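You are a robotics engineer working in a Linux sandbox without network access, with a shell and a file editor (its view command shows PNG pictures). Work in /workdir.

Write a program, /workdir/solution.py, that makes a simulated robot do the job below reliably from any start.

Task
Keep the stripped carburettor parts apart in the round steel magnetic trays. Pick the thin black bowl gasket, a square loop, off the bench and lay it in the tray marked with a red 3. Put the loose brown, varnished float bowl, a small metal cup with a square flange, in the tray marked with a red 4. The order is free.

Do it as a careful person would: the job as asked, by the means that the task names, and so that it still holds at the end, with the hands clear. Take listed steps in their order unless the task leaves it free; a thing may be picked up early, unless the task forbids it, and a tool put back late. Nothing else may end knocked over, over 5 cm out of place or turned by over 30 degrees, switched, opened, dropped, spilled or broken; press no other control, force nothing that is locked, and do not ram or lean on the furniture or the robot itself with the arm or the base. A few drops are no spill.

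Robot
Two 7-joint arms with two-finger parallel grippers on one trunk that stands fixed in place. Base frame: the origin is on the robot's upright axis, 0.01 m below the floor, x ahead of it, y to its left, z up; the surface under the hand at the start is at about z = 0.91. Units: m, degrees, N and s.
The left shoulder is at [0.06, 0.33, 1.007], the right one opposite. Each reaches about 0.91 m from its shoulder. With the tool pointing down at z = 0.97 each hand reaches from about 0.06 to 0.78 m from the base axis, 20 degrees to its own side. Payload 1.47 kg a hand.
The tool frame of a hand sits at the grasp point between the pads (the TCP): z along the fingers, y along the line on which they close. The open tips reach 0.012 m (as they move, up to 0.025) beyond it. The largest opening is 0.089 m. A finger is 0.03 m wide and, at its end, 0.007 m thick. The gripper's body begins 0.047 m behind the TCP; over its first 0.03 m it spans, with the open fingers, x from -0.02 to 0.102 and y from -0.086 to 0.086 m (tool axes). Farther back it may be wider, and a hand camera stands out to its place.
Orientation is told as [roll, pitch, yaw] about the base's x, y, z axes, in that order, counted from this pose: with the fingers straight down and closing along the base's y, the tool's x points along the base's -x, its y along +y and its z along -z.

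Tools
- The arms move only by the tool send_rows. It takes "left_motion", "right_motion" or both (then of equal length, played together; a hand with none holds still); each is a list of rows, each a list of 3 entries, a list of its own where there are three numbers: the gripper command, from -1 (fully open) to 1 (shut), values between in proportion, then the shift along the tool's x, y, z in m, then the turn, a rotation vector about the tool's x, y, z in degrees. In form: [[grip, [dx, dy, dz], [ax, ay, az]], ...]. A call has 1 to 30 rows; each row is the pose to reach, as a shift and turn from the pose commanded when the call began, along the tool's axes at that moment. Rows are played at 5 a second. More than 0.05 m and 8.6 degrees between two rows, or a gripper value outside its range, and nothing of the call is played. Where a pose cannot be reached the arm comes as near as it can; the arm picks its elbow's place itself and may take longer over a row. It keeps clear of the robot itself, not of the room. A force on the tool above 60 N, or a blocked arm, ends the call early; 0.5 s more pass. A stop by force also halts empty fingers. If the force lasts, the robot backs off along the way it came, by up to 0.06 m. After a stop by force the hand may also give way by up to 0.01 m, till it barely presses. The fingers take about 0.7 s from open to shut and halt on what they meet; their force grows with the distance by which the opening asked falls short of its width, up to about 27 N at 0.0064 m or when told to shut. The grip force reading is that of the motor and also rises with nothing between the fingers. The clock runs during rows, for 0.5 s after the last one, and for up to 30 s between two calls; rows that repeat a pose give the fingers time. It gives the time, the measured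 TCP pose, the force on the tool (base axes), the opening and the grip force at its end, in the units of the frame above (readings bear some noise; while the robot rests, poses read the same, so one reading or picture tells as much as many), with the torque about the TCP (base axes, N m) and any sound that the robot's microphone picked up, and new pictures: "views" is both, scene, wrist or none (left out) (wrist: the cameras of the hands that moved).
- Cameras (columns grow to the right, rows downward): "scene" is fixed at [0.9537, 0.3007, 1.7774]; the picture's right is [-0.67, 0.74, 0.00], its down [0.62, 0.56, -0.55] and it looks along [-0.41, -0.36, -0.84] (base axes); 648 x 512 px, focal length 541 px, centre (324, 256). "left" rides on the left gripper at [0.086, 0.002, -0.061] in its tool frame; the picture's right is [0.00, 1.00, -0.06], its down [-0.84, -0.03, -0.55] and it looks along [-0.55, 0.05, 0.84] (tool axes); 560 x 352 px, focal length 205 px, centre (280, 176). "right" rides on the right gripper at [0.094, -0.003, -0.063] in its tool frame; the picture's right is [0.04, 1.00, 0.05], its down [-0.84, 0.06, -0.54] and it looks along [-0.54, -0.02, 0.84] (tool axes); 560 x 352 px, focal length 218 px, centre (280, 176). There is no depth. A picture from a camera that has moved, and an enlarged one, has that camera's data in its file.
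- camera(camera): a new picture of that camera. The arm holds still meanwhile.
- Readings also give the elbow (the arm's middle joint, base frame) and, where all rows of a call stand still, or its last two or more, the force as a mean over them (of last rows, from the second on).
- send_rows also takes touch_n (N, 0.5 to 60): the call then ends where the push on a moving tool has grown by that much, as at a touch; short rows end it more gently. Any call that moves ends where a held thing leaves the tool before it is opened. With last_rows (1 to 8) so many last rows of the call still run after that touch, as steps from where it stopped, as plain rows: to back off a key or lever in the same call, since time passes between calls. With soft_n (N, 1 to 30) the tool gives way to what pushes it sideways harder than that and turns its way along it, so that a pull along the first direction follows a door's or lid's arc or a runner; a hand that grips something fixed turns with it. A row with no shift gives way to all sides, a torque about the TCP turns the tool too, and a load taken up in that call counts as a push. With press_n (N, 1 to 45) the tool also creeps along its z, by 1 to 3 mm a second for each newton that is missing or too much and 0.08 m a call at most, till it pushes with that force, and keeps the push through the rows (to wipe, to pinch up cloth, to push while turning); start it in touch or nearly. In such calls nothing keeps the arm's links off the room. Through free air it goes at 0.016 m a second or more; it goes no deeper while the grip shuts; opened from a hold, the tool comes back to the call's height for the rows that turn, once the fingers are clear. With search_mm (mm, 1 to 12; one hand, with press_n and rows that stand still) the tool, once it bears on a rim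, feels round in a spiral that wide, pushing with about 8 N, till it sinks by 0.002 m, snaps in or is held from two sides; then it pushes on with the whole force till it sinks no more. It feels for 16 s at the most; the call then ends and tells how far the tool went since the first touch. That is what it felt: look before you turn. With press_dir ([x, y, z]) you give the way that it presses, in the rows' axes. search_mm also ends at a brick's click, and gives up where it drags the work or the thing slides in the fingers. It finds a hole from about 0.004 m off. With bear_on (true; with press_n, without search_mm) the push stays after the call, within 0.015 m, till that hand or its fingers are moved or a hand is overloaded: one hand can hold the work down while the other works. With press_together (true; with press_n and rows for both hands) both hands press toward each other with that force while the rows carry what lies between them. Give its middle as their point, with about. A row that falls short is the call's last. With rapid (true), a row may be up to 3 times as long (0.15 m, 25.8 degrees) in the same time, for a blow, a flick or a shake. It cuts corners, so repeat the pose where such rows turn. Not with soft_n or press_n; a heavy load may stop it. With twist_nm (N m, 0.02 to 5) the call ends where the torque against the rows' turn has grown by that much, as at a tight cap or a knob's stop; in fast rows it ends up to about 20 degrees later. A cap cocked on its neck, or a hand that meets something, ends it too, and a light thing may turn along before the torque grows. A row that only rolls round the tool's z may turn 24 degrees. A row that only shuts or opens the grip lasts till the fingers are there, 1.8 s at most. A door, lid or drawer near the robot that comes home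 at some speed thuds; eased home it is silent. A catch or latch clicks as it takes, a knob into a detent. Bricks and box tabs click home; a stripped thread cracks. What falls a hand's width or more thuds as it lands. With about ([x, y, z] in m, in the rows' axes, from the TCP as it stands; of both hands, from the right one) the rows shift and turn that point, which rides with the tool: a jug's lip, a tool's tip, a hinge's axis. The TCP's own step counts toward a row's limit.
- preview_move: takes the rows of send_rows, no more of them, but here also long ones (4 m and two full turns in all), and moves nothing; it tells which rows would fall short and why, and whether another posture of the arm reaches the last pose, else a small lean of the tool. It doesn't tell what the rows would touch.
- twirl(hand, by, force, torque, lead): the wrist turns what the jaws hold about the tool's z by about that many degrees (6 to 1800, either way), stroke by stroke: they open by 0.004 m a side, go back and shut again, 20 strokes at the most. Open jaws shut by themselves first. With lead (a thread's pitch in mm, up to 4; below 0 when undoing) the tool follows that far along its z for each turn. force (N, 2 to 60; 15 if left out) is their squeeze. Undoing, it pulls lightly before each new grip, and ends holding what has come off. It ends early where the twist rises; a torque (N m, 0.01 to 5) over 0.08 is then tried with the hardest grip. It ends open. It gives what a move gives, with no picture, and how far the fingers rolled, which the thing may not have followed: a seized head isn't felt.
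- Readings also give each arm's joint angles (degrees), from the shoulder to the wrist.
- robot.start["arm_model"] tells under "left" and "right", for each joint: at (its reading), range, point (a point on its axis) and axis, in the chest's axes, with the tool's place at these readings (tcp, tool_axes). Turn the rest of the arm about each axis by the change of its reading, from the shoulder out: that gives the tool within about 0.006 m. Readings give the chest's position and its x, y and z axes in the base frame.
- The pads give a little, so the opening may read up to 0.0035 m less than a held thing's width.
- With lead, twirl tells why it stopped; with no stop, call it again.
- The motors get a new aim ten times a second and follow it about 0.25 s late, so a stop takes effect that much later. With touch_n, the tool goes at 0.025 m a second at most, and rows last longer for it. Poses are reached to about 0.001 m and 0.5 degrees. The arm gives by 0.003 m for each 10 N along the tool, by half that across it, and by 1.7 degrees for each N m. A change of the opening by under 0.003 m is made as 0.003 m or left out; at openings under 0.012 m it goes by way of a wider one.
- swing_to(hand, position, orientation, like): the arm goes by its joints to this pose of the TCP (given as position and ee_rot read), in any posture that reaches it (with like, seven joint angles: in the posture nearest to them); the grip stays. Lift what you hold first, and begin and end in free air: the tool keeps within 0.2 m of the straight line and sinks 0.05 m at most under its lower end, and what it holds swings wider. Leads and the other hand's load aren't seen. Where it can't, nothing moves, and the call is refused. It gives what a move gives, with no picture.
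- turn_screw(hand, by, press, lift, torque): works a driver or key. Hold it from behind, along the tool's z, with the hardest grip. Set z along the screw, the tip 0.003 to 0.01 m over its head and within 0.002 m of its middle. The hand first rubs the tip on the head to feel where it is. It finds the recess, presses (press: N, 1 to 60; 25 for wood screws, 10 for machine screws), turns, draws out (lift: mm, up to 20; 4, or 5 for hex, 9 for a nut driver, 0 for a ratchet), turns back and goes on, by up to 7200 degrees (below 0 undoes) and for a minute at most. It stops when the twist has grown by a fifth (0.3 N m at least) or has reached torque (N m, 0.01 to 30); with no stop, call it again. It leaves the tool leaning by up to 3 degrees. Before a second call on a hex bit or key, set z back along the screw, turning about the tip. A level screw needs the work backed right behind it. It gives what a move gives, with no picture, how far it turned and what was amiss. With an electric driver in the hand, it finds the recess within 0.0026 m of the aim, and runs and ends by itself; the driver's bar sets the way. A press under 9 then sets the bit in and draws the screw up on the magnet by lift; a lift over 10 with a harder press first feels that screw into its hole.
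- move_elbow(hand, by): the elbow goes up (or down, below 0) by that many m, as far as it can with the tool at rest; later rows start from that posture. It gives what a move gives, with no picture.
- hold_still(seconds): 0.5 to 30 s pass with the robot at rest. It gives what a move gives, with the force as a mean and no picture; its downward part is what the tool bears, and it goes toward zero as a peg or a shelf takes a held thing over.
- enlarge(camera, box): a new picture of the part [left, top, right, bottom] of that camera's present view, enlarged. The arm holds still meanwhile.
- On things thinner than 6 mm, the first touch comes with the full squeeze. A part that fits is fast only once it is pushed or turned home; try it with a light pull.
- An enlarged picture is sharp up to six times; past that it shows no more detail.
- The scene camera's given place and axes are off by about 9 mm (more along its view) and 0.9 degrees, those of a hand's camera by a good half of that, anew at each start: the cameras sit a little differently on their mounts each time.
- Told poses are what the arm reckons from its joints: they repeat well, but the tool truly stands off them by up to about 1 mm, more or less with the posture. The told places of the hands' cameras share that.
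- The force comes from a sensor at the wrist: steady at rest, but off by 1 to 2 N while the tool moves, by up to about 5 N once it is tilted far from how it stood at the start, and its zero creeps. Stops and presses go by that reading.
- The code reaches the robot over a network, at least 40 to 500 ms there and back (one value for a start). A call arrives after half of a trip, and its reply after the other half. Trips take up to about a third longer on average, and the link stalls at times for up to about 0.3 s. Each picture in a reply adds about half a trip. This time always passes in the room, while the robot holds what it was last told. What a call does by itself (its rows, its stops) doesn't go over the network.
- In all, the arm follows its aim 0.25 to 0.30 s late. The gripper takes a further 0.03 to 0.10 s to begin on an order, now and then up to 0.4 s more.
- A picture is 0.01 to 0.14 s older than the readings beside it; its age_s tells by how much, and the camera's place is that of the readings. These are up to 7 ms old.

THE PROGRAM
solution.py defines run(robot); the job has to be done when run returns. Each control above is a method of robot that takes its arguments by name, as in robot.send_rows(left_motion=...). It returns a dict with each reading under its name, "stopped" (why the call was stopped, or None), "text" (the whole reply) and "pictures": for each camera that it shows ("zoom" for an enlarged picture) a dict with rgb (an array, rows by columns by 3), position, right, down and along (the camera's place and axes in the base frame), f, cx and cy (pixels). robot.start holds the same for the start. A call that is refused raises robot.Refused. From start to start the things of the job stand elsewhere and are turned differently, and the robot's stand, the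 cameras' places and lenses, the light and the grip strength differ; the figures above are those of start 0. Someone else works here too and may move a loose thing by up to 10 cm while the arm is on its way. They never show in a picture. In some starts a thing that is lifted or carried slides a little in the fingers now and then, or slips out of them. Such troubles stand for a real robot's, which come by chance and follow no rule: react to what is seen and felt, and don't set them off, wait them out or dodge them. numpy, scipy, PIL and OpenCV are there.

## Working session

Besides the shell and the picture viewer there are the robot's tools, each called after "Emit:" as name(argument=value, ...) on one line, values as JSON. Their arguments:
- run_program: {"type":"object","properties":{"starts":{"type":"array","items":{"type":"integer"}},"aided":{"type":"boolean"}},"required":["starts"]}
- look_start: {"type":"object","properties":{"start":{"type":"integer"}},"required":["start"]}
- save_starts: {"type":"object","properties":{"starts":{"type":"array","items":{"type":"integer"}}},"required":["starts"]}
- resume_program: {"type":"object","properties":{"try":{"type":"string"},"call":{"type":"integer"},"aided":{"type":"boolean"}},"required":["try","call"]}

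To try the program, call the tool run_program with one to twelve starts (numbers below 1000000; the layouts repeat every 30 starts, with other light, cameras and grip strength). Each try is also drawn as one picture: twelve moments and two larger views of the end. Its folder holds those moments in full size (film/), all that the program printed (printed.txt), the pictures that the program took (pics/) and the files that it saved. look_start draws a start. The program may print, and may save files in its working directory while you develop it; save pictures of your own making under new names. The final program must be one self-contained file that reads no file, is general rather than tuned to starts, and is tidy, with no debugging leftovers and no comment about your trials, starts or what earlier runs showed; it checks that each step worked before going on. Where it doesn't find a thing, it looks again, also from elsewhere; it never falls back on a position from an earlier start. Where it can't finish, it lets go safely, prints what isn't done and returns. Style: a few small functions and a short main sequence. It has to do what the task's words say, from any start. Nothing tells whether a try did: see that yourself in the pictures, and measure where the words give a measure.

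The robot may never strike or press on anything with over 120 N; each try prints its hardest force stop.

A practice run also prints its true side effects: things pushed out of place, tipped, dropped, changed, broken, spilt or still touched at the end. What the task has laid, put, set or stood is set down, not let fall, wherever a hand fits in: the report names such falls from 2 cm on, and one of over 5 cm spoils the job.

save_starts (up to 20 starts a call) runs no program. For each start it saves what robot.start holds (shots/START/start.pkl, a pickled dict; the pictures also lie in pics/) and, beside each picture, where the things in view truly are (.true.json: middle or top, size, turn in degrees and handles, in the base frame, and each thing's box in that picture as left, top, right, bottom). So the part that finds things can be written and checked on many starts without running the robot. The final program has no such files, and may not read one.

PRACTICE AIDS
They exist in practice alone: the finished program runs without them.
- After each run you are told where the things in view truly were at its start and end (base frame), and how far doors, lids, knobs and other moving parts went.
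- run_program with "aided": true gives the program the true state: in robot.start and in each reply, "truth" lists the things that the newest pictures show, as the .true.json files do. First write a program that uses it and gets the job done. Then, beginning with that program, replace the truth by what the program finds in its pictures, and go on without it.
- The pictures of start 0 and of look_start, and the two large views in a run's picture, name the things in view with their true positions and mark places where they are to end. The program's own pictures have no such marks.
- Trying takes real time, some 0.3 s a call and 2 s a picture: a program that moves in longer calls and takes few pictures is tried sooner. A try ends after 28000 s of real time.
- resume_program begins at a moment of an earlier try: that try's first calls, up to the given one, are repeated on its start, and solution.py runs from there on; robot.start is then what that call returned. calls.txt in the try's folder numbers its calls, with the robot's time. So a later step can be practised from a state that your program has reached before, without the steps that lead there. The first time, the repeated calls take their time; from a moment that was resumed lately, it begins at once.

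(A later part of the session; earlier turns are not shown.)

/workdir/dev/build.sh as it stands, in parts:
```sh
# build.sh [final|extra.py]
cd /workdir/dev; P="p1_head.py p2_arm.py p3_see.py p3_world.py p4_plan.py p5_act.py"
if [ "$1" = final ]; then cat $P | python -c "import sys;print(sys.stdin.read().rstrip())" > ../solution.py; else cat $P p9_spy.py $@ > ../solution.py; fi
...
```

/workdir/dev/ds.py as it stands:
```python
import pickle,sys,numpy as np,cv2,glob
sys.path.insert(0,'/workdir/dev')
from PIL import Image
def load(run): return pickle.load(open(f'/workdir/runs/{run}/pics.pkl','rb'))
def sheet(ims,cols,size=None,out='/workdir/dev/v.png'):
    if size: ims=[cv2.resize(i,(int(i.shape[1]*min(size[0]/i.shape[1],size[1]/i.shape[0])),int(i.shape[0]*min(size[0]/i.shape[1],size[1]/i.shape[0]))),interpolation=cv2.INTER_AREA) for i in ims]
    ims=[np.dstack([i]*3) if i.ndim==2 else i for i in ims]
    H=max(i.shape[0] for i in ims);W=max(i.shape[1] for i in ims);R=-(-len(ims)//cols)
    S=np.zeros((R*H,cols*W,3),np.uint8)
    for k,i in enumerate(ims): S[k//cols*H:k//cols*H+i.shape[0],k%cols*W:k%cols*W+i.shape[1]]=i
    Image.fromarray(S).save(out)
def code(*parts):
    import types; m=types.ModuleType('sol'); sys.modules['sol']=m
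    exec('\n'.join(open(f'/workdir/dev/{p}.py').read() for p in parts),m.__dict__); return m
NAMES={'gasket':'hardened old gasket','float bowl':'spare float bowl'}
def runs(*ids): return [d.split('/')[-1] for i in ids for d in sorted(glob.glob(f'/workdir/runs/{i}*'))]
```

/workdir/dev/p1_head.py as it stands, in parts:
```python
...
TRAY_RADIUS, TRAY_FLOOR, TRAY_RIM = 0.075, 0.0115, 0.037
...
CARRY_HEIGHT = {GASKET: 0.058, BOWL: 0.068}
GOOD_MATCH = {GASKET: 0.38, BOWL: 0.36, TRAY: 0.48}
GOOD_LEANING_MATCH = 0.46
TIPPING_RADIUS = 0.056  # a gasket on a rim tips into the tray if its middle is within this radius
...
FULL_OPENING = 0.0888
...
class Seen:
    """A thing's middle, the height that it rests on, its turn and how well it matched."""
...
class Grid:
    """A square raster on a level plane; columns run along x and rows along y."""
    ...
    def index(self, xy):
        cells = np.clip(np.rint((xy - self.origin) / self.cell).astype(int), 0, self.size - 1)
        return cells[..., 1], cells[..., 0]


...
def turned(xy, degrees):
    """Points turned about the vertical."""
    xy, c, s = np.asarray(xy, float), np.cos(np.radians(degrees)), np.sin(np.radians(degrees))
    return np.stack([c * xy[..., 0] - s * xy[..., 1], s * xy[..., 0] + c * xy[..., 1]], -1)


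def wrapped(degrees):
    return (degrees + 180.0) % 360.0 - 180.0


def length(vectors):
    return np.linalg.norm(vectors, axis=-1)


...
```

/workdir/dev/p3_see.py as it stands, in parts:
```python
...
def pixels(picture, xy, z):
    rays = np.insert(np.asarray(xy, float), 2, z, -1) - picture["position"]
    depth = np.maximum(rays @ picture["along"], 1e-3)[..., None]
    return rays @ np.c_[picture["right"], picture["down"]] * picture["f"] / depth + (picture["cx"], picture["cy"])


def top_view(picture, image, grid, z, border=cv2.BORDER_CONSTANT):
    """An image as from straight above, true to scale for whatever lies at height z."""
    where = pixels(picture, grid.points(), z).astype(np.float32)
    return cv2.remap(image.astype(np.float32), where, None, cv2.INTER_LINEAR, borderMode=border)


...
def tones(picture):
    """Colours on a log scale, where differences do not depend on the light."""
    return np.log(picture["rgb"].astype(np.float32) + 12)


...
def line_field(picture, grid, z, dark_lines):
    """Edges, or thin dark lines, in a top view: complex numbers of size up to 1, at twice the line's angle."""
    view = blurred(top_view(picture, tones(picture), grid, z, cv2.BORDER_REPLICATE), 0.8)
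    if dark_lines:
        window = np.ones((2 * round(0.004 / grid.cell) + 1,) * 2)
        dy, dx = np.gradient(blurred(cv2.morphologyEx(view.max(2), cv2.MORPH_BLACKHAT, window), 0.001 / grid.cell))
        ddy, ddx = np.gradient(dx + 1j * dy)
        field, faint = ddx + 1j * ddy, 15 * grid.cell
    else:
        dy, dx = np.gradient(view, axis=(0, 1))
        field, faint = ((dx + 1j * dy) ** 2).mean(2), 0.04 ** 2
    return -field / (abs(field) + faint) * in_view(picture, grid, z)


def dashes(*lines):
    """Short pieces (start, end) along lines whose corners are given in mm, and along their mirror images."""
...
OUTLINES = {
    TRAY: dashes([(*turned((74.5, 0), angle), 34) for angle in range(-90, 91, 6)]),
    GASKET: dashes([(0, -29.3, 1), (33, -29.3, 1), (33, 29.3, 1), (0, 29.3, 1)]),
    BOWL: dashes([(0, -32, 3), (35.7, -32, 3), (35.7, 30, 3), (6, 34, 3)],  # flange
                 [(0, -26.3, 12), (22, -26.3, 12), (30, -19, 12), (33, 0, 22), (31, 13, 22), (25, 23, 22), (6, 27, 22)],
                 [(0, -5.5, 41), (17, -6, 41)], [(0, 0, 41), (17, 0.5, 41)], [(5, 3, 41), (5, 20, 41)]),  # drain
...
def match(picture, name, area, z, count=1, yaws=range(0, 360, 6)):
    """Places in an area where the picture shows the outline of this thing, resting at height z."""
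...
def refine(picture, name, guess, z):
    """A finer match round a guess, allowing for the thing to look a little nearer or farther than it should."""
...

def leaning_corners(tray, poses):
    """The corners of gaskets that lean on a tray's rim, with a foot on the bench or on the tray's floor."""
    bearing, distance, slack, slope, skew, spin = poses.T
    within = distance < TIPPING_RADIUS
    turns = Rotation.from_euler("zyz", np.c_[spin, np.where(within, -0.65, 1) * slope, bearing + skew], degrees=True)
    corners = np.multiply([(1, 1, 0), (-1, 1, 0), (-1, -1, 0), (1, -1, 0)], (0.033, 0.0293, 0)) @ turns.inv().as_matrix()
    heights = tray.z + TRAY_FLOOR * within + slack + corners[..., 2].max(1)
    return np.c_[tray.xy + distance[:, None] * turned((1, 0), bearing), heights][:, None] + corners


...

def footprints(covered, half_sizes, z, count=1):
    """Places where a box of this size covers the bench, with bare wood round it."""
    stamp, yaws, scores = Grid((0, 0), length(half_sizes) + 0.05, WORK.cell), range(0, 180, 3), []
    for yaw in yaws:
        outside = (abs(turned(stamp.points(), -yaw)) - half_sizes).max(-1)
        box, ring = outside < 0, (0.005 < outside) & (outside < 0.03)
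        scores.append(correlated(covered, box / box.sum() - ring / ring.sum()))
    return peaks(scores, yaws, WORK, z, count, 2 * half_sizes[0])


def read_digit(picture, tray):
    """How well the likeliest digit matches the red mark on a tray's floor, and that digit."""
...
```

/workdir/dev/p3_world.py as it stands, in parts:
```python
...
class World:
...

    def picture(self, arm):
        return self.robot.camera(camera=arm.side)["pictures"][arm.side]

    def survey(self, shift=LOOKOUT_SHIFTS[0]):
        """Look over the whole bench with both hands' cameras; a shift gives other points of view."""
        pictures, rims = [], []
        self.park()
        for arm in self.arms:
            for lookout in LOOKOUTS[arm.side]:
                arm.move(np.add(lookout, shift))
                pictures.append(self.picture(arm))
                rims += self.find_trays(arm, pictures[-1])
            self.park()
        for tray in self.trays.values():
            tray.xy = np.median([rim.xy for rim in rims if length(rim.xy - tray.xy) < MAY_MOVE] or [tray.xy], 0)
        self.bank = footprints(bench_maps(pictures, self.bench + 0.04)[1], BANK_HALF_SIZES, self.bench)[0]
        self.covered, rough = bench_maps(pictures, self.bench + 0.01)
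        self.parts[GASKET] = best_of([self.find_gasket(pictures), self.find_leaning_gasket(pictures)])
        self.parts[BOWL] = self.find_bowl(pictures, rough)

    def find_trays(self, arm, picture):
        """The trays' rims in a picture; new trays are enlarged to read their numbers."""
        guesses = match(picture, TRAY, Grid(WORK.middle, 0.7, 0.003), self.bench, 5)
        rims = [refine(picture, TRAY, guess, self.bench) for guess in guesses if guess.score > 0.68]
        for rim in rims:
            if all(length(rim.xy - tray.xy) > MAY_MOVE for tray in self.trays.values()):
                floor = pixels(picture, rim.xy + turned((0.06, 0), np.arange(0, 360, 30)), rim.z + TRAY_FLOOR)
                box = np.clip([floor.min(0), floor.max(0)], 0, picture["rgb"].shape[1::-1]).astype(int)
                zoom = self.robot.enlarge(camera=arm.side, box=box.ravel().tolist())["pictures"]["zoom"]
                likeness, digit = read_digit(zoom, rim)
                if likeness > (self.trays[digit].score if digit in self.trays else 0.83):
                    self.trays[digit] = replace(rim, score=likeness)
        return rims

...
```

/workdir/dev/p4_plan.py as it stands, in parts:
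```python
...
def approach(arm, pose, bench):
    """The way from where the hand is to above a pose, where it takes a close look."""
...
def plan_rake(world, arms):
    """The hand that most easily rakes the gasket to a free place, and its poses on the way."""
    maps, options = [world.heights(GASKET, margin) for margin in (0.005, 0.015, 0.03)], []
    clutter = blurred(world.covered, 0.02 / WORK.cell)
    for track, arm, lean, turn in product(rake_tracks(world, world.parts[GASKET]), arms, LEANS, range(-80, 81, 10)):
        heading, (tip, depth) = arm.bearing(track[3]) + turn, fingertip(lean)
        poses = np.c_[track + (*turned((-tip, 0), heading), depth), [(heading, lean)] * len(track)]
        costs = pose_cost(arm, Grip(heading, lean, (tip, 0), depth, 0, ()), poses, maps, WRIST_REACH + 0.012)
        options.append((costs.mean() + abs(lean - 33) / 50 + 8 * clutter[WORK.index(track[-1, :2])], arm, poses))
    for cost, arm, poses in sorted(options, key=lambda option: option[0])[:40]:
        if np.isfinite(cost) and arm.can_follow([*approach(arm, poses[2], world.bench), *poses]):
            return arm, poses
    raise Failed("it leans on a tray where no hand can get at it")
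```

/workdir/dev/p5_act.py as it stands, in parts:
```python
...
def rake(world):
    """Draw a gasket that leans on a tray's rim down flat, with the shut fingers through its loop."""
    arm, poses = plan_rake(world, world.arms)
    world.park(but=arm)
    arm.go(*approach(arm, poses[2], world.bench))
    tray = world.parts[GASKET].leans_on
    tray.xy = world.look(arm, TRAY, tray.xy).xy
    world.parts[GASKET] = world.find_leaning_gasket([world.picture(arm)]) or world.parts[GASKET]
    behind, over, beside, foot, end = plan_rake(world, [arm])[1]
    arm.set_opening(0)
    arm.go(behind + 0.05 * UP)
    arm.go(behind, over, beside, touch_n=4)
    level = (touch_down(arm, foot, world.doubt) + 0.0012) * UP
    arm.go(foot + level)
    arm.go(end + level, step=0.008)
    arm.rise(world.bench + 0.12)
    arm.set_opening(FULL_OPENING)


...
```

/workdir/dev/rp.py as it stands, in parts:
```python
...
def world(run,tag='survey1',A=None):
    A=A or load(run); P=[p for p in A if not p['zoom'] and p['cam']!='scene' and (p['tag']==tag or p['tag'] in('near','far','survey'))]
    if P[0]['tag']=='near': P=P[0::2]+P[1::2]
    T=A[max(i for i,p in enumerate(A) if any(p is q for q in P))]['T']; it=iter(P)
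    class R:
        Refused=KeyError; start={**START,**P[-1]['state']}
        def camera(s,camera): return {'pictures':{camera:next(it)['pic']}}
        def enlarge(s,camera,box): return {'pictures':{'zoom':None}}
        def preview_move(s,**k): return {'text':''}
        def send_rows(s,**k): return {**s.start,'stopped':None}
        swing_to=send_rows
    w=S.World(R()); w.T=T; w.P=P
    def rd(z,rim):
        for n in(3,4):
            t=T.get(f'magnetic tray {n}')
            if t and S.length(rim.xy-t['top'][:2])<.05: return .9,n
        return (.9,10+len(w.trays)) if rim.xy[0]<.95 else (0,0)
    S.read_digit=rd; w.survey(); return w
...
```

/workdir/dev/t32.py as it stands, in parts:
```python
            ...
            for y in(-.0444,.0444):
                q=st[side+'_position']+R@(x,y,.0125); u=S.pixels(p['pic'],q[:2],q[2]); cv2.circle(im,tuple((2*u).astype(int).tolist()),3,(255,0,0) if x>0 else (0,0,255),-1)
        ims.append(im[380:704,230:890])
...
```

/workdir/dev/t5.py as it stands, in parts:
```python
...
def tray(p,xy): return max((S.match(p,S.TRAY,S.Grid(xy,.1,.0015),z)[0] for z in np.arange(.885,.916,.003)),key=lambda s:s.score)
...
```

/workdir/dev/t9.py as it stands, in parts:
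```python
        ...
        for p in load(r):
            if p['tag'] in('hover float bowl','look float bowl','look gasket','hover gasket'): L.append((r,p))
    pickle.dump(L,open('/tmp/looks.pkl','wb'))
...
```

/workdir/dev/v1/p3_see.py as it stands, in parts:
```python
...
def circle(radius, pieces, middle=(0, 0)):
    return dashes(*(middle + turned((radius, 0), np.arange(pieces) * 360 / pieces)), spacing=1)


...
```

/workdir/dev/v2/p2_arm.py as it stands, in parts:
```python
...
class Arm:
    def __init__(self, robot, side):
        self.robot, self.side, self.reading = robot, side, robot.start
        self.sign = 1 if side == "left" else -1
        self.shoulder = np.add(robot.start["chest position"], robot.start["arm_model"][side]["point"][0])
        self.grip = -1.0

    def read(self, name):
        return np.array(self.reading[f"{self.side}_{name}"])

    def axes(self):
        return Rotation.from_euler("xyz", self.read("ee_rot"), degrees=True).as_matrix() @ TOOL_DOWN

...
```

View /workdir/dev/v.png

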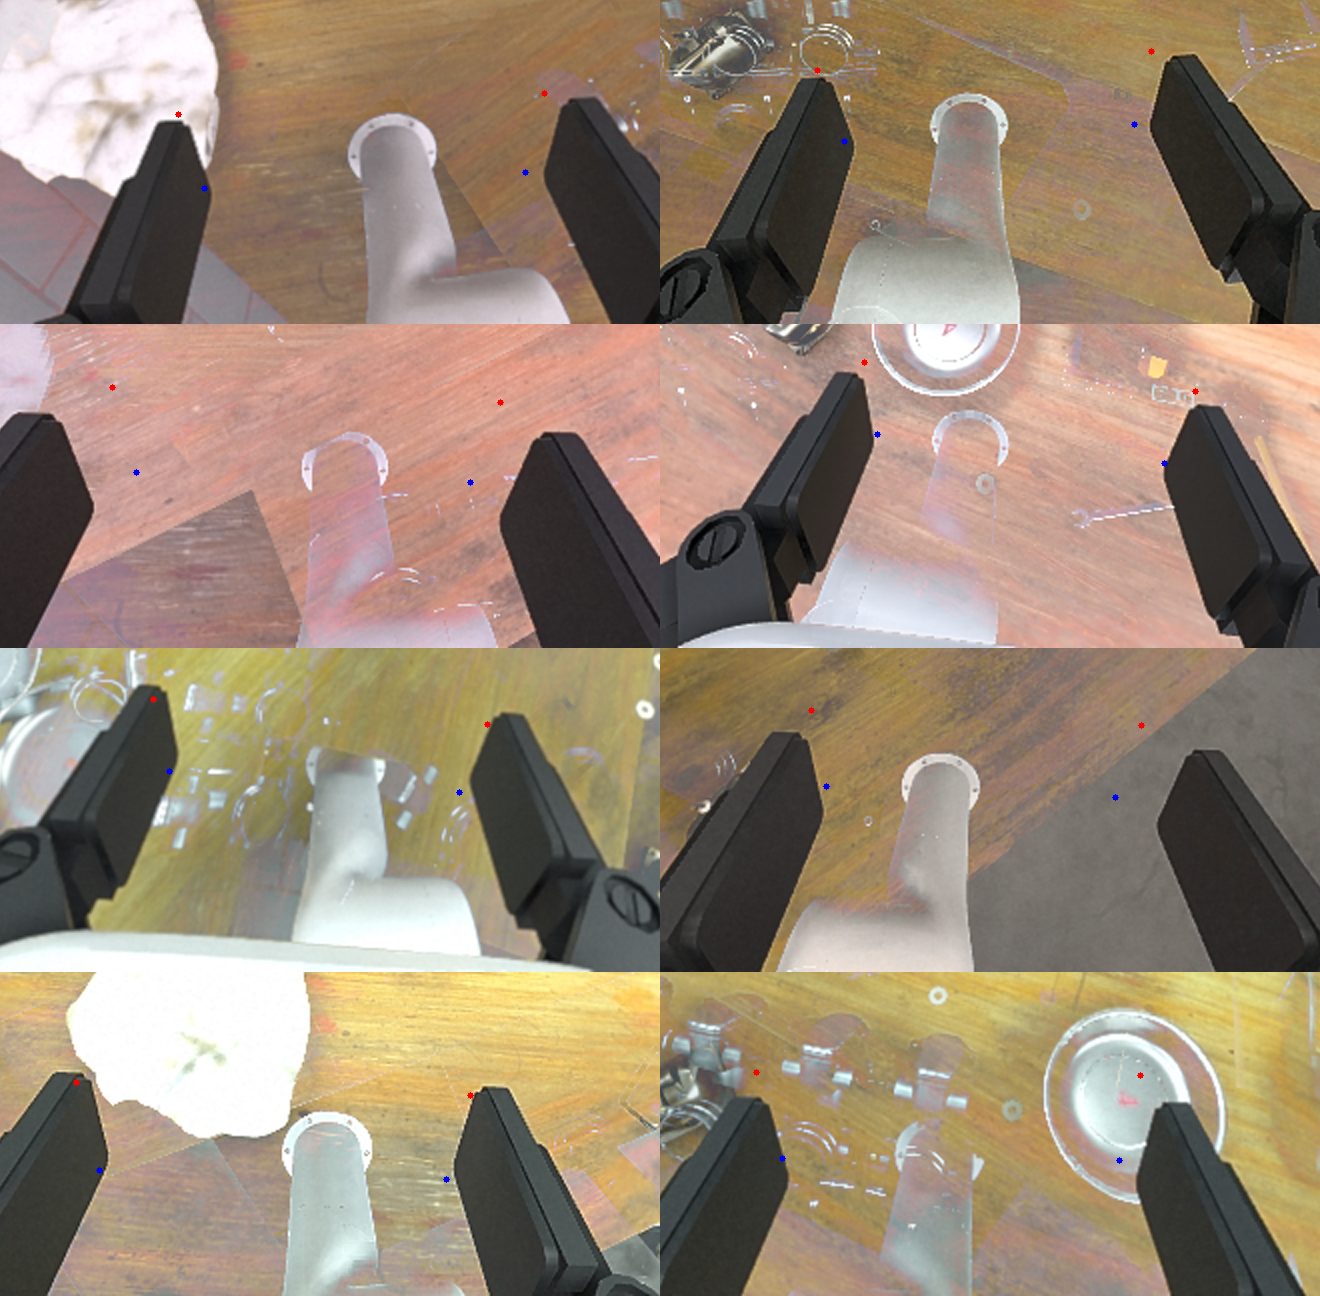

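```bash
cd /workdir/dev && cat > x_cal.py <<'E'
def evolve(score, limits, steps, count):
    """The best-scoring parameters within limits, bred from random ones."""
    random = np.random.default_rng(0)
    trials = random.uniform(*limits, (count, len(steps)))
    for spread in np.geomspace(1, 0.15, 12):
        best = trials[np.argsort(-score(trials))[:count // 150]]
        trials = np.vstack([best, *np.clip(best + spread * random.normal(size=(30, *best.shape)) * steps, *limits)])
    return best[0]

def tipline(g,P):
    x0,x1,y0,y1,z=P
    return [(x0-g,y0,-12),(x0-g,y0,z-3+g),(x0+3-g,y0,z+g),(x1-2,y0,z+g),(x1,y0+2,z+g),(x1,y1+g,z+g),(x1,y1+g,0)]
PAR=(-15,15,44.4,51.4,12.5)
def mount_error(picture, lightest, place, axes, P=None):
    edges=np.array([dashes(tipline(g,P or PAR)) for g in(-1,1)])
    n=edges.shape[1]//2; e=edges[:,:n]; e=np.concatenate([e,e*(1,-1,1)],1); e=np.concatenate([e[:,:,0]*s+e[:,:,1]*(1-s) for s in(.25,.75)],1)
    def contrast(shifts):
        points=place+(e-shifts[:,None,None])@axes.T
        u=pixels(picture,points[...,:2],points[...,2])
        v=ndimage.map_coordinates(lightest,[u[...,1],u[...,0]],order=1,mode='nearest')
        return (np.tanh((v[:,1]-v[:,0])/.8)-.3*v[:,0]).mean(1)
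    s=evolve(contrast,(-.02,.02),(.002,)*3,6000)
    return s,contrast(s[None])[0]
E
cat > t33.py <<'E'
from ds import *
import time
from scipy.spatial.transform import Rotation
S=code('p1_head','p2_arm','p3_see','x_cal')
ims=[];E=[];SH=[]
for r in runs('019','020','022'):
    P=load(r)
    for side in('left','right'):
        ps=[p for p in P if not p['zoom'] and p['cam']==side and p['state'][side+'_width']>.088]; light=0; sh=[]; es=[]
        for k,p in enumerate(ps):
            st=p['state']; R=Rotation.from_euler('xyz',st[side+'_ee_rot'],degrees=True).as_matrix()@S.TOOL_DOWN
            light=np.maximum(light,S.tones(p['pic']).max(2)); name=p['tag'][5:]
            lk=name in NAMES and 'look' in p['who'] and len(es)<4
            if k in(1,3) or lk or k==len(ps)-1:
                t=time.time(); s,sc=S.mount_error(p['pic'],light,st[side+'_position'],R); sh.append(s); t=time.time()-t
            if lk:
                g=p['T'][NAMES[name]]; z=g['centre'][2]-g['size'][2]/2; e=[]
                if 3<g.get('tilt',0)<177 or S.length(np.subtract(g['centre'],st[side+'_position']))>.2: continue
                for q in(p['pic'],{**p['pic'],'position':p['pic']['position']+R@s}):
                    f=S.refine(q,name,S.match(q,name,S.Grid(np.array(g['centre'][:2]),.03,.002),z)[0],z)
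                    e+=list(1000*S.turned(f.xy-g['centre'][:2],-np.degrees(np.arctan2(R[0,1],-R[1,1]))))
                es.append(e); E.append([name=='gasket',*e])
        SH.append(sh[-1])
        print(r[-3:],side[0],(1000*sh[-1]).round(1),'var',(1000*np.ptp(sh,axis=0)).round(1),round(sc,2),np.mean(es,0).round(1) if es else '')
E=np.array(E)
for k in(1,0): print('mean',E[E[:,0]==k,1:].mean(0).round(1),'sd',E[E[:,0]==k,1:].std(0).round(1))
print(1000*np.mean(SH,0),1000*np.std(SH,0),t)
E
python t33.py
```

```text
Traceback (most recent call last):
  File "/workdir/dev/t33.py", line 15, in <module>
    t=time.time(); s,sc=S.mount_error(p['pic'],light,st[side+'_position'],R); sh.append(s); t=time.time()-t
                        ~~~~~~~~~~~~~^^^^^^^^^^^^^^^^^^^^^^^^^^^^^^^^^^^^^^^
  File "<string>", line 394, in mount_error
ValueError: setting an array element with a sequence. The requested array has an inhomogeneous shape after 1 dimensions. The detected shape was (2,) + inhomogeneous part.
```

```bash
cd /workdir/dev && python - <<'E'
s=open('x_cal.py').read()
s=s[:s.index('def tipline')]+'''def tipedges(P):
    x0,x1,y0,y1,z=P
    return [((x0,y0,-10),(x0,y0,8),(-1.5,0,0)),((-11,y0,z),(12,y0,z),(0,-1,0)),((x1,y0+2,z),(x1,y1-1,z),(0,0,1)),((x1,y1,11),(x1,y1,0),(0,1,0))]
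PAR=(-15,15,44.4,51.4,12.5)
def mount_error(picture, lightest, place, axes, P=None):
    e=np.hstack([[np.linspace(a,b,6)+np.multiply(side,out) for side in(-1,1)] for a,b,out in tipedges(P or PAR)])/1000
    e=np.hstack([e,e*(1,-1,1)])
    def contrast(shifts):
        points=place+(e-shifts[:,None,None])@axes.T
        u=pixels(picture,points[...,:2],points[...,2])
        v=ndimage.map_coordinates(lightest,[u[...,1],u[...,0]],order=1,mode='nearest')
        return np.tanh(v[:,1]-v[:,0]).mean(1)
    s=evolve(contrast,(-.02,.02),(.002,)*3,6000)
    return s,contrast(s[None])[0]
'''
open('x_cal.py','w').write(s)
E
python t33.py
```

```text
310 l [-3.1  3.3  3.8] var [0.5 0.7 0.9] 0.67 [ 0.8  2.8  1.5 -0.2]
310 r [ 3.4 -1.5  6. ] var [0.4 0.4 0.8] 0.63 [-5.7 -3.1  0.4 -1.3]
311 l [-1.6  2.   9.6] var [0.6 0.7 0.6] 0.78 
311 r [-6.5 -7.6  9.9] var [0.4 0.6 0.9] 0.81 [-0.7 -8.7  2.2 -1.7]
309 l [-6.9 -0.3  1.1] var [1.1 1.5 1.6] 0.82 [ 2.6 -1.2  1.6 -1.5]
309 r [-2.9  0.9 16. ] var [0.3 0.6 0.4] 0.69 [-6.5  1.4  1.6 -0.9]
312 l [3.1 2.2 6. ] var [0.6 0.5 0.6] 0.68 [-6.2  5.  -0.6  0.3]
312 r [ 1.  -3.4 -3. ] var [0.9 0.5 0.2] 0.66 
313 l [-1.2  0.1 10.1] var [0.2 0.6 1.5] 0.8 [-4.9  0.6 -3.1 -1. ]
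313 r [0.6 1.3 6.7] var [0.7 0.7 0.6] 0.81 [-1.3  3.4  3.5  2.4]
314 l [ 4.2  3.6 -3.9] var [0.4 0.7 0.5] 0.76 [ 2.9  3.1  2.4 -0. ]
314 r [  3.8   1.6 -10.5] var [0.7 1.1 0.5] 0.73 [ 9.7  1.1 -0.2 -1.1]
315 l [-4.1  2.5  0.3] var [0.9 0.5 0.9] 0.73 
315 r [-3.3 -0.   0.8] var [1.1 0.8 0.6] 0.62 [ 0.3 -0.9  0.6  1. ]
317 l [-6.6 -0.4  3. ] var [1.  0.6 1.2] 0.71 [ 6.3 -0.1  3.8  2.6]
317 r [-2.   0.7 12.3] var [0.9 0.3 0.3] 0.75 
318 l [-2.3 -1.3  4.3] var [1.1 0.8 0.5] 0.72 [1.8 0.  2.2 1.5]
318 r [-7.9  1.8 12.5] var [0.3 0.1 0.7] 0.7 
319 l [ 1.2 -6.4  2.4] var [0.6 0.9 0.7] 0.77 [ 1.  -9.   3.7 -2.5]
319 r [3.7 0.6 1.6] var [0.3 0.5 0.5] 0.7 [-2.3 -0.2  1.1 -1.2]
320 l [-0.4 -0.7 -1.7] var [0.5 0.8 0.5] 0.76 
320 r [-2.4  1.6  8.5] var [0.9 1.  1.4] 0.78 [-3.   1.  -1.1  2.7]
321 l [ 1.3  1.  -6.3] var [0.5 0.3 1. ] 0.77 [ 5.9 -3.3  1.9 -3.3]
321 r [ 1.8 -1.6 -4.1] var [1.7 1.  0.8] 0.73 [ 1.9 -1.6  2.1 -0. ]
323 l [ 3.4  0.6 -0. ] var [1.1 0.5 0.4] 0.73 [0.5 3.  3.4 2.7]
323 r [-3.4  3.8 -1.3] var [0.4 0.5 0.9] 0.72 
324 l [ 2.4  2.2 -3.2] var [1.2 0.2 1.4] 0.74 [ 0.1 -0.9 -0.8  3.3]
324 r [-2.2 -1.8 -1.3] var [0.6 0.4 1.1] 0.8 [ 3.  -1.2  1.4  0.3]
331 l [-1.1 -3.3  2.6] var [0.6 0.4 1.1] 0.76 [-1.  -4.   0.3 -4.1]
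331 r [ 0.2 -3.5  1.7] var [0.6 0.3 0.2] 0.76 
334 l [-9.8  0.7 17.7] var [0.7 0.4 1.6] 0.85 [-1.8  2.   3.7  1.2]
334 r [1.1 0.9 2.3] var [0.7 0.4 0.7] 0.83 
337 l [-3.2 -2.8 -3.1] var [0.9 0.9 1.4] 0.74 [ 7.9 -2.2  1.6 -0.9]
337 r [-6.5 -5.2 13.8] var [0.5 0.6 1.4] 0.73 
341 l [-1.6 -1.7 -1.2] var [0.6 1.2 0.8] 0.78 
341 r [ 2.7 -3.1  5. ] var [0.6 0.7 0.5] 0.77 [-5.2 -2.9  1.9  0.3]
346 l [-7.  -0.8  2.9] var [0.7 0.9 0.7] 0.84 [ 4.2  0.2 -3.3 -0.8]
346 r [ 5.2  3.  -1.2] var [0.4 0.9 0.8] 0.73 
359 l [  1.9   2.3 -12.8] var [0.6 0.4 0.4] 0.8 [10.7  3.1  2.8  0.8]
359 r [-5.   1.5  2.5] var [0.3 0.5 0.5] 0.77 
mean [ 2.  -0.7  1.7 -0.1] sd [5.2 4.5 3.3 3.1]
mean [-1.2 -0.   0.7  0.2] sd [3.5 3.3 1.5 0.8]
[-1.25507238 -0.18828041  2.74726925] [3.77536474 2.65230438 6.5872908 ] 0.16691231727600098
```

```bash
cd /workdir/dev; python - <<'E'
s=open('t33.py').read()
s=s.replace("E.append([name=='gasket',*e])","E.append([name=='gasket',*e,*(1000*S.turned(f.xy-g['centre'][:2],-g['yaw'])*(1,1 if g.get('tilt',0)<90 else -1))])").replace("        print(r[-3:],side[0]","        0 and print(r[-3:],side[0]").replace("k in(1,3) or lk or k==len(ps)-1","lk or k==len(ps)-1")
open('t33.py','w').write(s)
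E
python t33.py
```

```text
mean [ 2.  -0.7  1.7 -0.1  0.1 -1.4] sd [5.2 4.5 3.3 3.1 3.6 2.9]
mean [-1.2 -0.   0.7  0.2  0.1 -0.2] sd [3.5 3.3 1.5 0.8 0.9 1.6]
[-1.25507238 -0.18828041  2.74726925] [3.77536474 2.65230438 6.5872908 ] 0.17043066024780273
```

```bash
cd /workdir/dev && python - <<'E'
s=open('t33.py').read()
s=s.replace("                es.append(e);","""                if name=='gasket' and len(es)<2:
                    G=S.Grid(np.array(g['centre'][:2]),.055,.0005); im=S.top_view(q,q['rgb'],G,z).astype(np.uint8)
                    for c,yaw,col in((f.xy,f.yaw,(255,0,0)),(g['centre'][:2],g['yaw'],(0,0,255))):
                        for pt in c+S.turned([(.033,.0293),(-.033,.0293),(.033,-.0293),(-.033,-.0293),(0,0)],yaw): cv2.circle(im,tuple(int(v) for v in G.index(pt)[::-1]),2,col,-1)
                    cv2.putText(im,r[-3:],(3,14),0,.5,(255,255,255),1); ims.append((np.hypot(*e[2:]),im))
                es.append(e);""")+"\nims.sort(key=lambda i:-i[0]); print([round(float(i[0]),1) for i in ims]); sheet([i[1] for i in ims[:12]],6)\n"
open('t33.py','w').write(s)
E
python t33.py
```

```text
mean [ 2.  -0.7  1.7 -0.1  0.1 -1.4] sd [5.2 4.5 3.3 3.1 3.6 2.9]
mean [-1.2 -0.   0.7  0.2  0.1 -0.2] sd [3.5 3.3 1.5 0.8 0.9 1.6]
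[-1.25507238 -0.18828041  2.74726925] [3.77536474 2.65230438 6.5872908 ] 0.1544475555419922
[6.4, 6.3, 6.3, 6.1, 6.1, 6.0, 5.9, 5.7, 5.6, 5.5, 5.4, 5.3, 5.2, 5.2, 5.2, 5.2, 5.1, 5.0, 5.0, 5.0, 4.7, 4.7, 4.7, 4.6, 4.2, 4.2, 4.1, 4.0, 3.9, 3.9, 3.8, 3.4, 3.3, 3.2, 2.6, 1.1]
```

View /workdir/dev/v.png

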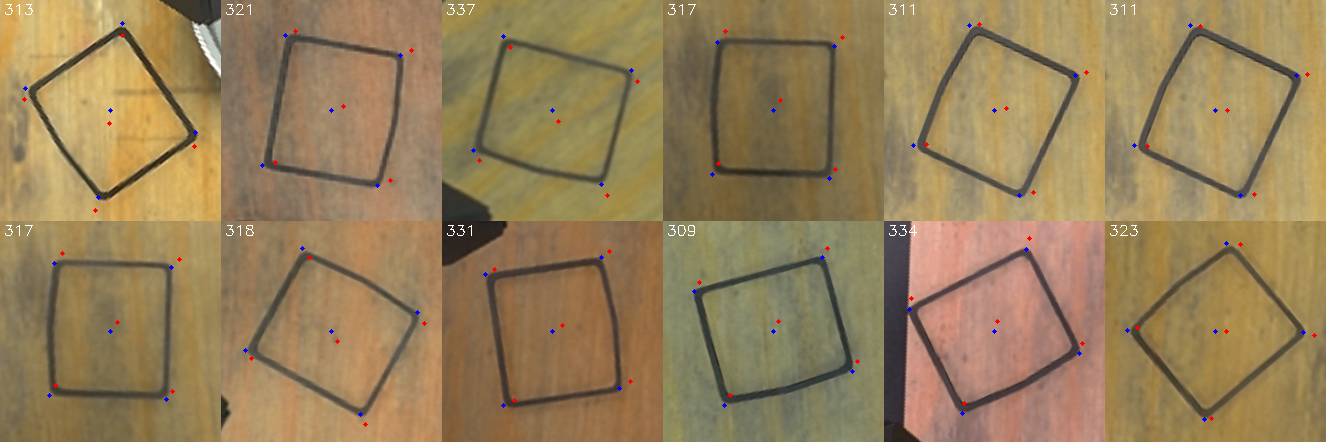

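```bash
cd /workdir/dev && cat > t34.py <<'E'
from ds import *
S=code('p1_head','p2_arm','p3_see')
ims=[]
for r in('019_start311','020_start313','020_start317'):
    p=[p for p in load(r) if p['tag']=='look gasket'][0]; g=p['T']['hardened old gasket']; z=g['centre'][2]-.001; q=p['pic']
    gu=S.match(q,S.GASKET,S.Grid(np.array(g['centre'][:2]),.03,.002),z)[0]; print(r,'cam',(1000*(q['position']-np.array(g['centre']))).round(),(1000*(gu.xy-g['centre'][:2])).round(1),gu.yaw,gu.score)
    for off in np.linspace(-.018,.018,7):
        s=S.match(q,S.GASKET,S.Grid(gu.xy,.018,.001),z+off,yaws=gu.yaw+np.add.outer((0,90,180,270),range(-9,10,3)))[0]
        print('  ',off.round(3),(1000*(s.xy-g['centre'][:2])).round(1),s.yaw,round(float(s.score),2))
    f=S.refine(q,S.GASKET,gu,z); print('  ->',(1000*(f.xy-g['centre'][:2])).round(1))
    G=S.Grid(f.xy,.06,.001); im=S.top_view(q,q['rgb'],G,z).astype(np.uint8); fl=np.dstack([abs(S.line_field(q,G,z,True))*255]*3).astype(np.uint8)
    for i in(im,fl):
        i[G.index(f.xy+S.turned(S.OUTLINES[S.GASKET].mean(1),f.yaw))]=(255,0,0); ims.append(cv2.resize(i,None,fx=2,fy=2,interpolation=0))
sheet(ims,6)
E
python t34.py
```

```text
019_start311 cam [ -5.  42. 202.] [ 6. -2.] 114 0.60398597
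   -0.018 [  5. -14.] 117 0.61
   -0.012 [  4. -12.] 114 0.66
   -0.006 [ 9. -8.] 114 0.54
   0.0 [ 6. -3.] 114 0.49
   0.006 [ 6. -3.] 114 0.62
   0.012 [ 8. -8.] 114 0.63
   0.018 [  1. -10.] 114 0.47
  -> [ 3.5 -9. ]
020_start313 cam [  5.  38. 213.] [ -4. -10.] 42 0.6055674
   -0.018 [-5. -6.] 39 0.73
   -0.012 [-1. -8.] 39 0.52
   -0.006 [ 2. -4.] 39 0.52
   0.0 [ 1. -3.] 39 0.72
   0.006 [-4. -6.] 39 0.71
   0.012 [-4. -5.] 39 0.58
   0.018 [-1.  5.] 132 0.43
  -> [-4.2 -2.6]
020_start317 cam [ 26. -28. 199.] [ -6. -10.] 90 0.53955454
   -0.018 [-4. -3.] 90 0.57
   -0.012 [ 2. -9.] 93 0.36
   -0.006 [ 2. -8.] 93 0.49
   0.0 [ 2. -8.] 93 0.61
   0.006 [-4. -2.] 90 0.56
   0.012 [-4. -2.] 90 0.39
   0.018 [-5. -7.] 93 0.41
  -> [ 2. -8.]
```

View /workdir/dev/v.png

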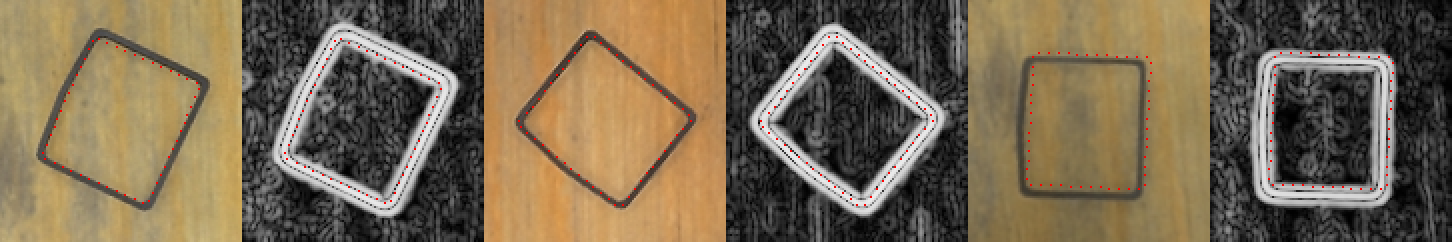

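```bash
cd /workdir/dev; python - <<'E'
def sub(f,a,b):
    s=open(f).read(); assert s.count(a)==1,(f,a); open(f,'w').write(s.replace(a,b))
f='p3_see.py'
sub(f,'''        field, faint = ((dx + 1j * dy) ** 2).mean(2), 0.04 ** 2
    return -field /''','''        field, faint = -((dx + 1j * dy) ** 2).mean(2), 0.04 ** 2
    return field /''')
s=open(f).read()
a,b=s.index('def leaning_corners'),s.index('def footprints')
s=s[:a]+'''def evolve(score, limits, steps, count):
    """The best-scoring parameters within limits, bred from random ones."""
    random = np.random.default_rng(0)
    brood = random.uniform(*limits, (count, len(steps)))
    for spread in np.geomspace(1, 0.15, 12):
        best = brood[np.argsort(-score(brood))[:count // 160]]
        brood = np.vstack([best, *np.clip(best + spread * random.normal(size=(30, *best.shape)) * steps, *limits)])
    return best[0]


def leaning_corners(tray, poses):
    """The corners of gaskets that lean on a tray's rim, with a foot on the bench or on the tray's floor."""
    bearing, distance, slack, slope, skew, spin = poses.T
    within = distance < TIPPING_RADIUS
    turns = Rotation.from_euler("zyz", np.c_[spin, np.where(within, -0.65, 1) * slope, bearing + skew], degrees=True)
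    corners = np.multiply([(1, 1, 0), (-1, 1, 0), (-1, -1, 0), (1, -1, 0)], (0.033, 0.029, 0)) @ turns.inv().as_matrix()
    heights = tray.z + TRAY_FLOOR * within + slack + corners[..., 2].max(1)
    return np.c_[tray.xy + distance[:, None] * turned((1, 0), bearing), heights][:, None] + corners


def match_leaning(picture, tray):
    """The likeliest gasket that leans on a tray and is not seen edge on; it scores as its faintest wall does."""
    grid, z, eye = Grid(tray.xy, 0.18, 0.0015), tray.z + TRAY_RIM, picture["position"]
    field = line_field(picture, grid, z, True)

    def wall_scores(poses):
        rays = leaning_corners(tray, poses) - eye
        corners = eye[:2] + rays[..., :2] * (z - eye[2]) / rays[..., 2:]
        walls = np.roll(corners, 1, 1) - corners
        runs, areas = walls @ (1, -1j), abs(np.linalg.det(walls[:, None, :2]))
        lines = np.mean([field[grid.index(corners + share * walls)] for share in np.linspace(0.07, 0.93, 12)], 0)
        return (lines * (runs / abs(runs)) ** 2).real * np.minimum(areas / 0.04 ** 2, 1)

    limits = (-200, 0.03, -0.007, 25, -25, -100), (200, 0.112, 0.007, 65, 25, 100)
    best = evolve(lambda poses: wall_scores(poses).mean(1), limits, (3, 0.004, 0.003, 6, 6, 8), 50000)[None]
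    return Seen(leaning_corners(tray, best)[0, :, :2].mean(0), tray.z, score=wall_scores(best).min(), leans_on=tray)


'''+s[b:].rstrip()+'''


class Camera:
    """A hand's camera. Its told place is some mm off, and is set right by where it sees the open fingertips."""

    FINGER_EDGES_MM = [((-15, 44.4, -10), (-15, 44.4, 8), (-1.5, 0, 0)),  # from, to and outward, in tool axes
                       ((-11, 44.4, 12.5), (12, 44.4, 12.5), (0, -1, 0)),
                       ((15, 46.4, 12.5), (15, 50.4, 12.5), (0, 0, 1)),
                       ((15, 51.4, 11), (15, 51.4, 0), (0, 1, 0))]

    def __init__(self, arm):
        self.arm, self.shift = arm, np.zeros(3)
        self.lightest = tones(arm.robot.start["pictures"][arm.side]).max(2)

    def calibrate(self, picture):
        """Find the shift that puts the dark fingers inside their edges and the lighter background outside."""
        self.lightest = np.maximum(self.lightest, tones(picture).max(2))
        probes = np.hstack([np.linspace(start, end, 6) + np.multiply.outer([[-1], [1]], outward)
                            for start, end, outward in self.FINGER_EDGES_MM]) / 1000
        probes = np.hstack([probes, probes * (1, -1, 1)])

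        def contrast(shifts):
            points = self.arm.read("position") + (probes[:, None] - shifts[:, None]) @ self.arm.axes().T
            columns, rows = np.moveaxis(pixels(picture, points[..., :2], points[..., 2]), -1, 0)
            inside, outside = ndimage.map_coordinates(self.lightest, [rows, columns], order=1, mode="nearest")
            return np.tanh(outside - inside).mean(1)

        self.shift = evolve(contrast, (-0.025, 0.025), (0.002,) * 3, 8000)

    def corrected(self, picture):
        return {**picture, "position": picture["position"] + self.arm.axes() @ self.shift}

    def picture(self):
        picture = self.arm.robot.camera(camera=self.arm.side)["pictures"][self.arm.side]
        if self.arm.read("width") > FULL_OPENING - 0.001:
            self.calibrate(picture)
        return self.corrected(picture)

    def enlarged(self, box):
        return self.corrected(self.arm.robot.enlarge(camera=self.arm.side, box=box)["pictures"]["zoom"])


'''
open(f,'w').write(s)
sub('p2_arm.py','''        self.grip = -1.0
''','''        self.grip, self.camera = -1.0, Camera(self)
''')
f='p3_world.py'
sub(f,'''    def picture(self, arm):
        return self.robot.camera(camera=arm.side)["pictures"][arm.side]

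''','')
s=open(f).read().replace('self.picture(arm)','arm.camera.picture()'); open(f,'w').write(s)
sub(f,'''                zoom = self.robot.enlarge(camera=arm.side, box=box.ravel().tolist())["pictures"]["zoom"]
                likeness, digit = read_digit(zoom, rim)
''','''                likeness, digit = read_digit(arm.camera.enlarged(box.ravel().tolist()), rim)
''')
sub('p5_act.py','world.picture(arm)','arm.camera.picture()')
sub('p5_act.py','approach(arm, poses[2], world.bench)','approach(arm, poses[0], world.bench)')
sub('p4_plan.py','approach(arm, poses[2], world.bench)','approach(arm, poses[0], world.bench)')
sub('p1_head.py','TRAY: 0.48','TRAY: 0.38')
E
cat > cal_all.py <<'E'
# cache camera shifts per run
from ds import *
S=code('p1_head','p2_arm','p3_see')
START=pickle.load(open('/workdir/shots/0/start.pkl','rb')); print(type(START['pictures']['left']['position']))
C={}
for r in runs('018','019','020','021','022'):
    P=load(r)
    for side in('left','right'):
        ps=[p for p in P if not p['zoom'] and p['cam']==side and p['state'][side+'_width']>.088][:4]
        class R: start={**START,'pictures':{side:ps[0]['pic']}}
        a=S.Arm(R,side)
        for p in ps[:-1]: a.camera.lightest=np.maximum(a.camera.lightest,S.tones(p['pic']).max(2))
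        a.reading=ps[-1]['state']; a.camera.calibrate(ps[-1]['pic']); C[r,side]=a.camera.shift
pickle.dump(C,open('/workdir/dev/shifts.pkl','wb')); v=1000*np.array(list(C.values())); print(v.mean(0),v.std(0),abs(v).max(0))
E
cat >> ds.py <<'E'
def loadc(run):
    from scipy.spatial.transform import Rotation
    C=pickle.load(open('/workdir/dev/shifts.pkl','rb')); P=load(run)
    for p in P:
        if p['cam'] in('left','right'):
            R=Rotation.from_euler('xyz',p['state'][p['cam']+'_ee_rot'],degrees=True).as_matrix()@np.diag([-1.,1,-1])
            p['pic']={**p['pic'],'position':p['pic']['position']+R@C[run,p['cam']]}
    return P
E
python cal_all.py
cat > t35.py <<'E'
from ds import *
S=code('p1_head','p2_arm','p3_see')
D=[]
for r in runs('019','020','022'):
    ps=[p for p in loadc(r) if p['tag']=='look gasket' and 'look' in p['who'] and not 3<p['T']['hardened old gasket'].get('tilt',0)<177]
    D+=[(r,p) for p in ps[:1]+ps[2::7]]
for a,b in((33,29.3),(32.5,28.5),(32,28),(33,28.3)):
    S.OUTLINES[S.GASKET]=S.dashes([(0,-b,1),(a,-b,1),(a,b,1),(0,b,1)]); O=[]
    for r,p in D:
        g=p['T']['hardened old gasket']; z=g['centre'][2]-.001; q=p['pic']
        gu=S.match(q,S.GASKET,S.Grid(np.array(g['centre'][:2]),.115,.002),z)[0]; f=S.refine(q,S.GASKET,gu,z)
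        O.append((gu.score,f.score,1000*S.length(f.xy-g['centre'][:2]),abs(S.wrapped(2*(f.yaw-g['yaw']))/2)))
    O=np.array(O); print(a,b,len(O),'mean',O.mean(0).round(2),'min',O.min(0).round(2),'max',O.max(0).round(2))
E
python t35.py
```

```text
<class 'numpy.ndarray'>
[-1.19490452 -0.24698582  2.740116  ] [3.71435209 2.72912311 6.16683101] [ 9.38213994  7.61821148 16.46651039]
33 29.3 35 mean [0.59 0.74 1.44 0.77] min [0.42 0.58 0.2  0.  ] max [0.77 0.83 3.45 2.  ]
32.5 28.5 35 mean [0.67 0.74 1.37 0.74] min [0.55 0.6  0.   0.  ] max [0.75 0.83 3.39 2.  ]
32 28 35 mean [0.69 0.72 1.36 0.86] min [0.53 0.54 0.   0.  ] max [0.78 0.81 3.16 2.  ]
33 28.3 35 mean [0.64 0.7  1.3  0.8 ] min [0.51 0.54 0.   0.  ] max [0.75 0.8  3.32 2.  ]
```

```bash
cd /workdir/dev && sed -i 's/dashes(\[(0, -29.3, 1), (33, -29.3, 1), (33, 29.3, 1), (0, 29.3, 1)\])/dashes([(0, -28.5, 1), (32.5, -28.5, 1), (32.5, 28.5, 1), (0, 28.5, 1)])/; s/(0.033, 0.029, 0)/(0.032, 0.028, 0)/' p3_see.py && sed -i 's/A=A or load(run)/A=A or loadc(run)/; s/^START=/S.Camera.calibrate=lambda s,p:None\nSTART=/' rp.py && cat > t36.py <<'E'
# survey evaluation: t36.py part(0/1) ; results /tmp/t36_*.pkl
from rp import *
cv2.setNumThreads(1); OUT=[]; bo=S.best_of; LOG={}
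def best_of(found,least=-np.inf):
    found=list(found)
    if least>0: LOG['bowl' if least>1 else 'lean' if least==S.GOOD_LEANING_MATCH else 'level']=[(float(s.score),s.xy) for s in found]
    return bo(found,least)
S.best_of=best_of
for r in runs('018','019','020','022')[int(sys.argv[1])::2]:
    A=loadc(r); last=None; k=0
    for tag in ['survey1'] if r<'019' else sorted({p['tag'] for p in A if p['tag'].startswith('survey')},key=lambda t:int(t[6:])):
        if r>'019':
            T=[p for p in A if p['tag']==tag][-1]['T']; now=np.r_[T['hardened old gasket']['centre'],T['spare float bowl']['centre']]
            if last is not None and abs(now-last).max()<.02: continue
            last=now
            if r>'022' and S.length(now[:2]-T['magnetic tray 3']['top'][:2])<.02:
                k+=1
                if k>1: continue
        w=world(r,tag,A); OUT.append((r,tag,w.T,dict(LOG),{n:t.xy for n,t in w.trays.items()},w.bank.xy,{n:p and p.xy for n,p in w.parts.items()}))
    pickle.dump(OUT,open(f'/tmp/t36_{sys.argv[1]}.pkl','wb'))
E
cat > t37.py <<'E'
from ds import *
R=sum((pickle.load(open(f'/tmp/t36_{i}.pkl','rb')) for i in(0,1)),[]); L=lambda v:float(np.linalg.norm(v)); print(len(R))
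M={}
for r,tag,T,LOG,trays,bank,parts in R:
    g=T['hardened old gasket']; b=T['spare float bowl']; lean=15<g.get('tilt',0)<165; id=r[-3:]+'/'+tag[6:]
    for k,t in(('level',g),('lean',g),('bowl',b)):
        tr=max([s for s,xy in LOG[k] if L(xy-t['centre'][:2])<.04],default=0); fa=max([s for s,xy in LOG[k] if L(xy-t['centre'][:2])>=.04],default=0)
        M.setdefault(k+(' true' if k=='bowl' or (k=='lean')==lean else ' wrongkind'),[]).append((round(tr,2),id)); M.setdefault(k+' false',[]).append((round(fa,2),id))
        if k=='bowl': M.setdefault('bowl margin true',[]).append((round(tr-fa,2),id))
    for n,t in(('gasket',g),('float bowl',b)): M.setdefault(n+' err'+' lean'*(lean and n=='gasket'),[]).append((999 if parts[n] is None else round(1000*L(parts[n]-t['centre'][:2])),id))
    for n in(3,4): M.setdefault('tray err',[]).append((round(1000*L(trays[n]-T[f'magnetic tray {n}']['top'][:2])) if n in trays else 999,id))
for k in sorted(M): print(k,len(M[k]),*[f'{a}:{b}' for a,b in sorted(M[k],reverse='true' not in k)[:7]])
E
export OMP_NUM_THREADS=1 OPENBLAS_NUM_THREADS=1; python t36.py 0 & python t36.py 1; wait; python t37.py
```

```text
Traceback (most recent call last):
  File "/workdir/dev/t36.py", line 19, in <module>
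    w=world(r,tag,A); OUT.append((r,tag,w.T,dict(LOG),{n:t.xy for n,t in w.trays.items()},w.bank.xy,{n:p and p.xy for n,p in w.parts.items()}))
  File "/workdir/dev/rp.py", line 23, in world
    S.read_digit=rd; w.survey(); return w
                     ~~~~~~~~^^
  File "<string>", line 455, in survey
  File "<string>", line 472, in find_trays
  File "<string>", line 425, in enlarged
  File "<string>", line 416, in corrected
TypeError: 'NoneType' object is not a mapping
Traceback (most recent call last):
  File "/workdir/dev/t36.py", line 19, in <module>
    w=world(r,tag,A); OUT.append((r,tag,w.T,dict(LOG),{n:t.xy for n,t in w.trays.items()},w.bank.xy,{n:p and p.xy for n,p in w.parts.items()}))
  File "/workdir/dev/rp.py", line 23, in world
    S.read_digit=rd; w.survey(); return w
                     ~~~~~~~~^^
  File "<string>", line 455, in survey
  File "<string>", line 472, in find_trays
  File "<string>", line 425, in enlarged
  File "<string>", line 416, in corrected
TypeError: 'NoneType' object is not a mapping
Traceback (most recent call last):
  File "/workdir/dev/t37.py", line 2, in <module>
    R=sum((pickle.load(open(f'/tmp/t36_{i}.pkl','rb')) for i in(0,1)),[]); L=lambda v:float(np.linalg.norm(v)); print(len(R))
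  File "/workdir/dev/t37.py", line 2, in <genexpr>
    R=sum((pickle.load(open(f'/tmp/t36_{i}.pkl','rb')) for i in(0,1)),[]); L=lambda v:float(np.linalg.norm(v)); print(len(R))
                       ~~~~^^^^^^^^^^^^^^^^^^^^^^^^^^
FileNotFoundError: [Errno 2] No such file or directory: '/tmp/t36_0.pkl'
```

```bash
cd /workdir/dev && sed -i 's/^S.Camera.calibrate=.*/S.Camera.calibrate=lambda s,p:None; S.Camera.corrected=lambda s,p:p/' rp.py; export OMP_NUM_THREADS=1 OPENBLAS_NUM_THREADS=1; python t36.py 0 & python t36.py 1; wait; python t37.py
```

```text
Still running in the background as job /tmp/bash_jobs.1000/c5939165cabd (pid 6361).
```

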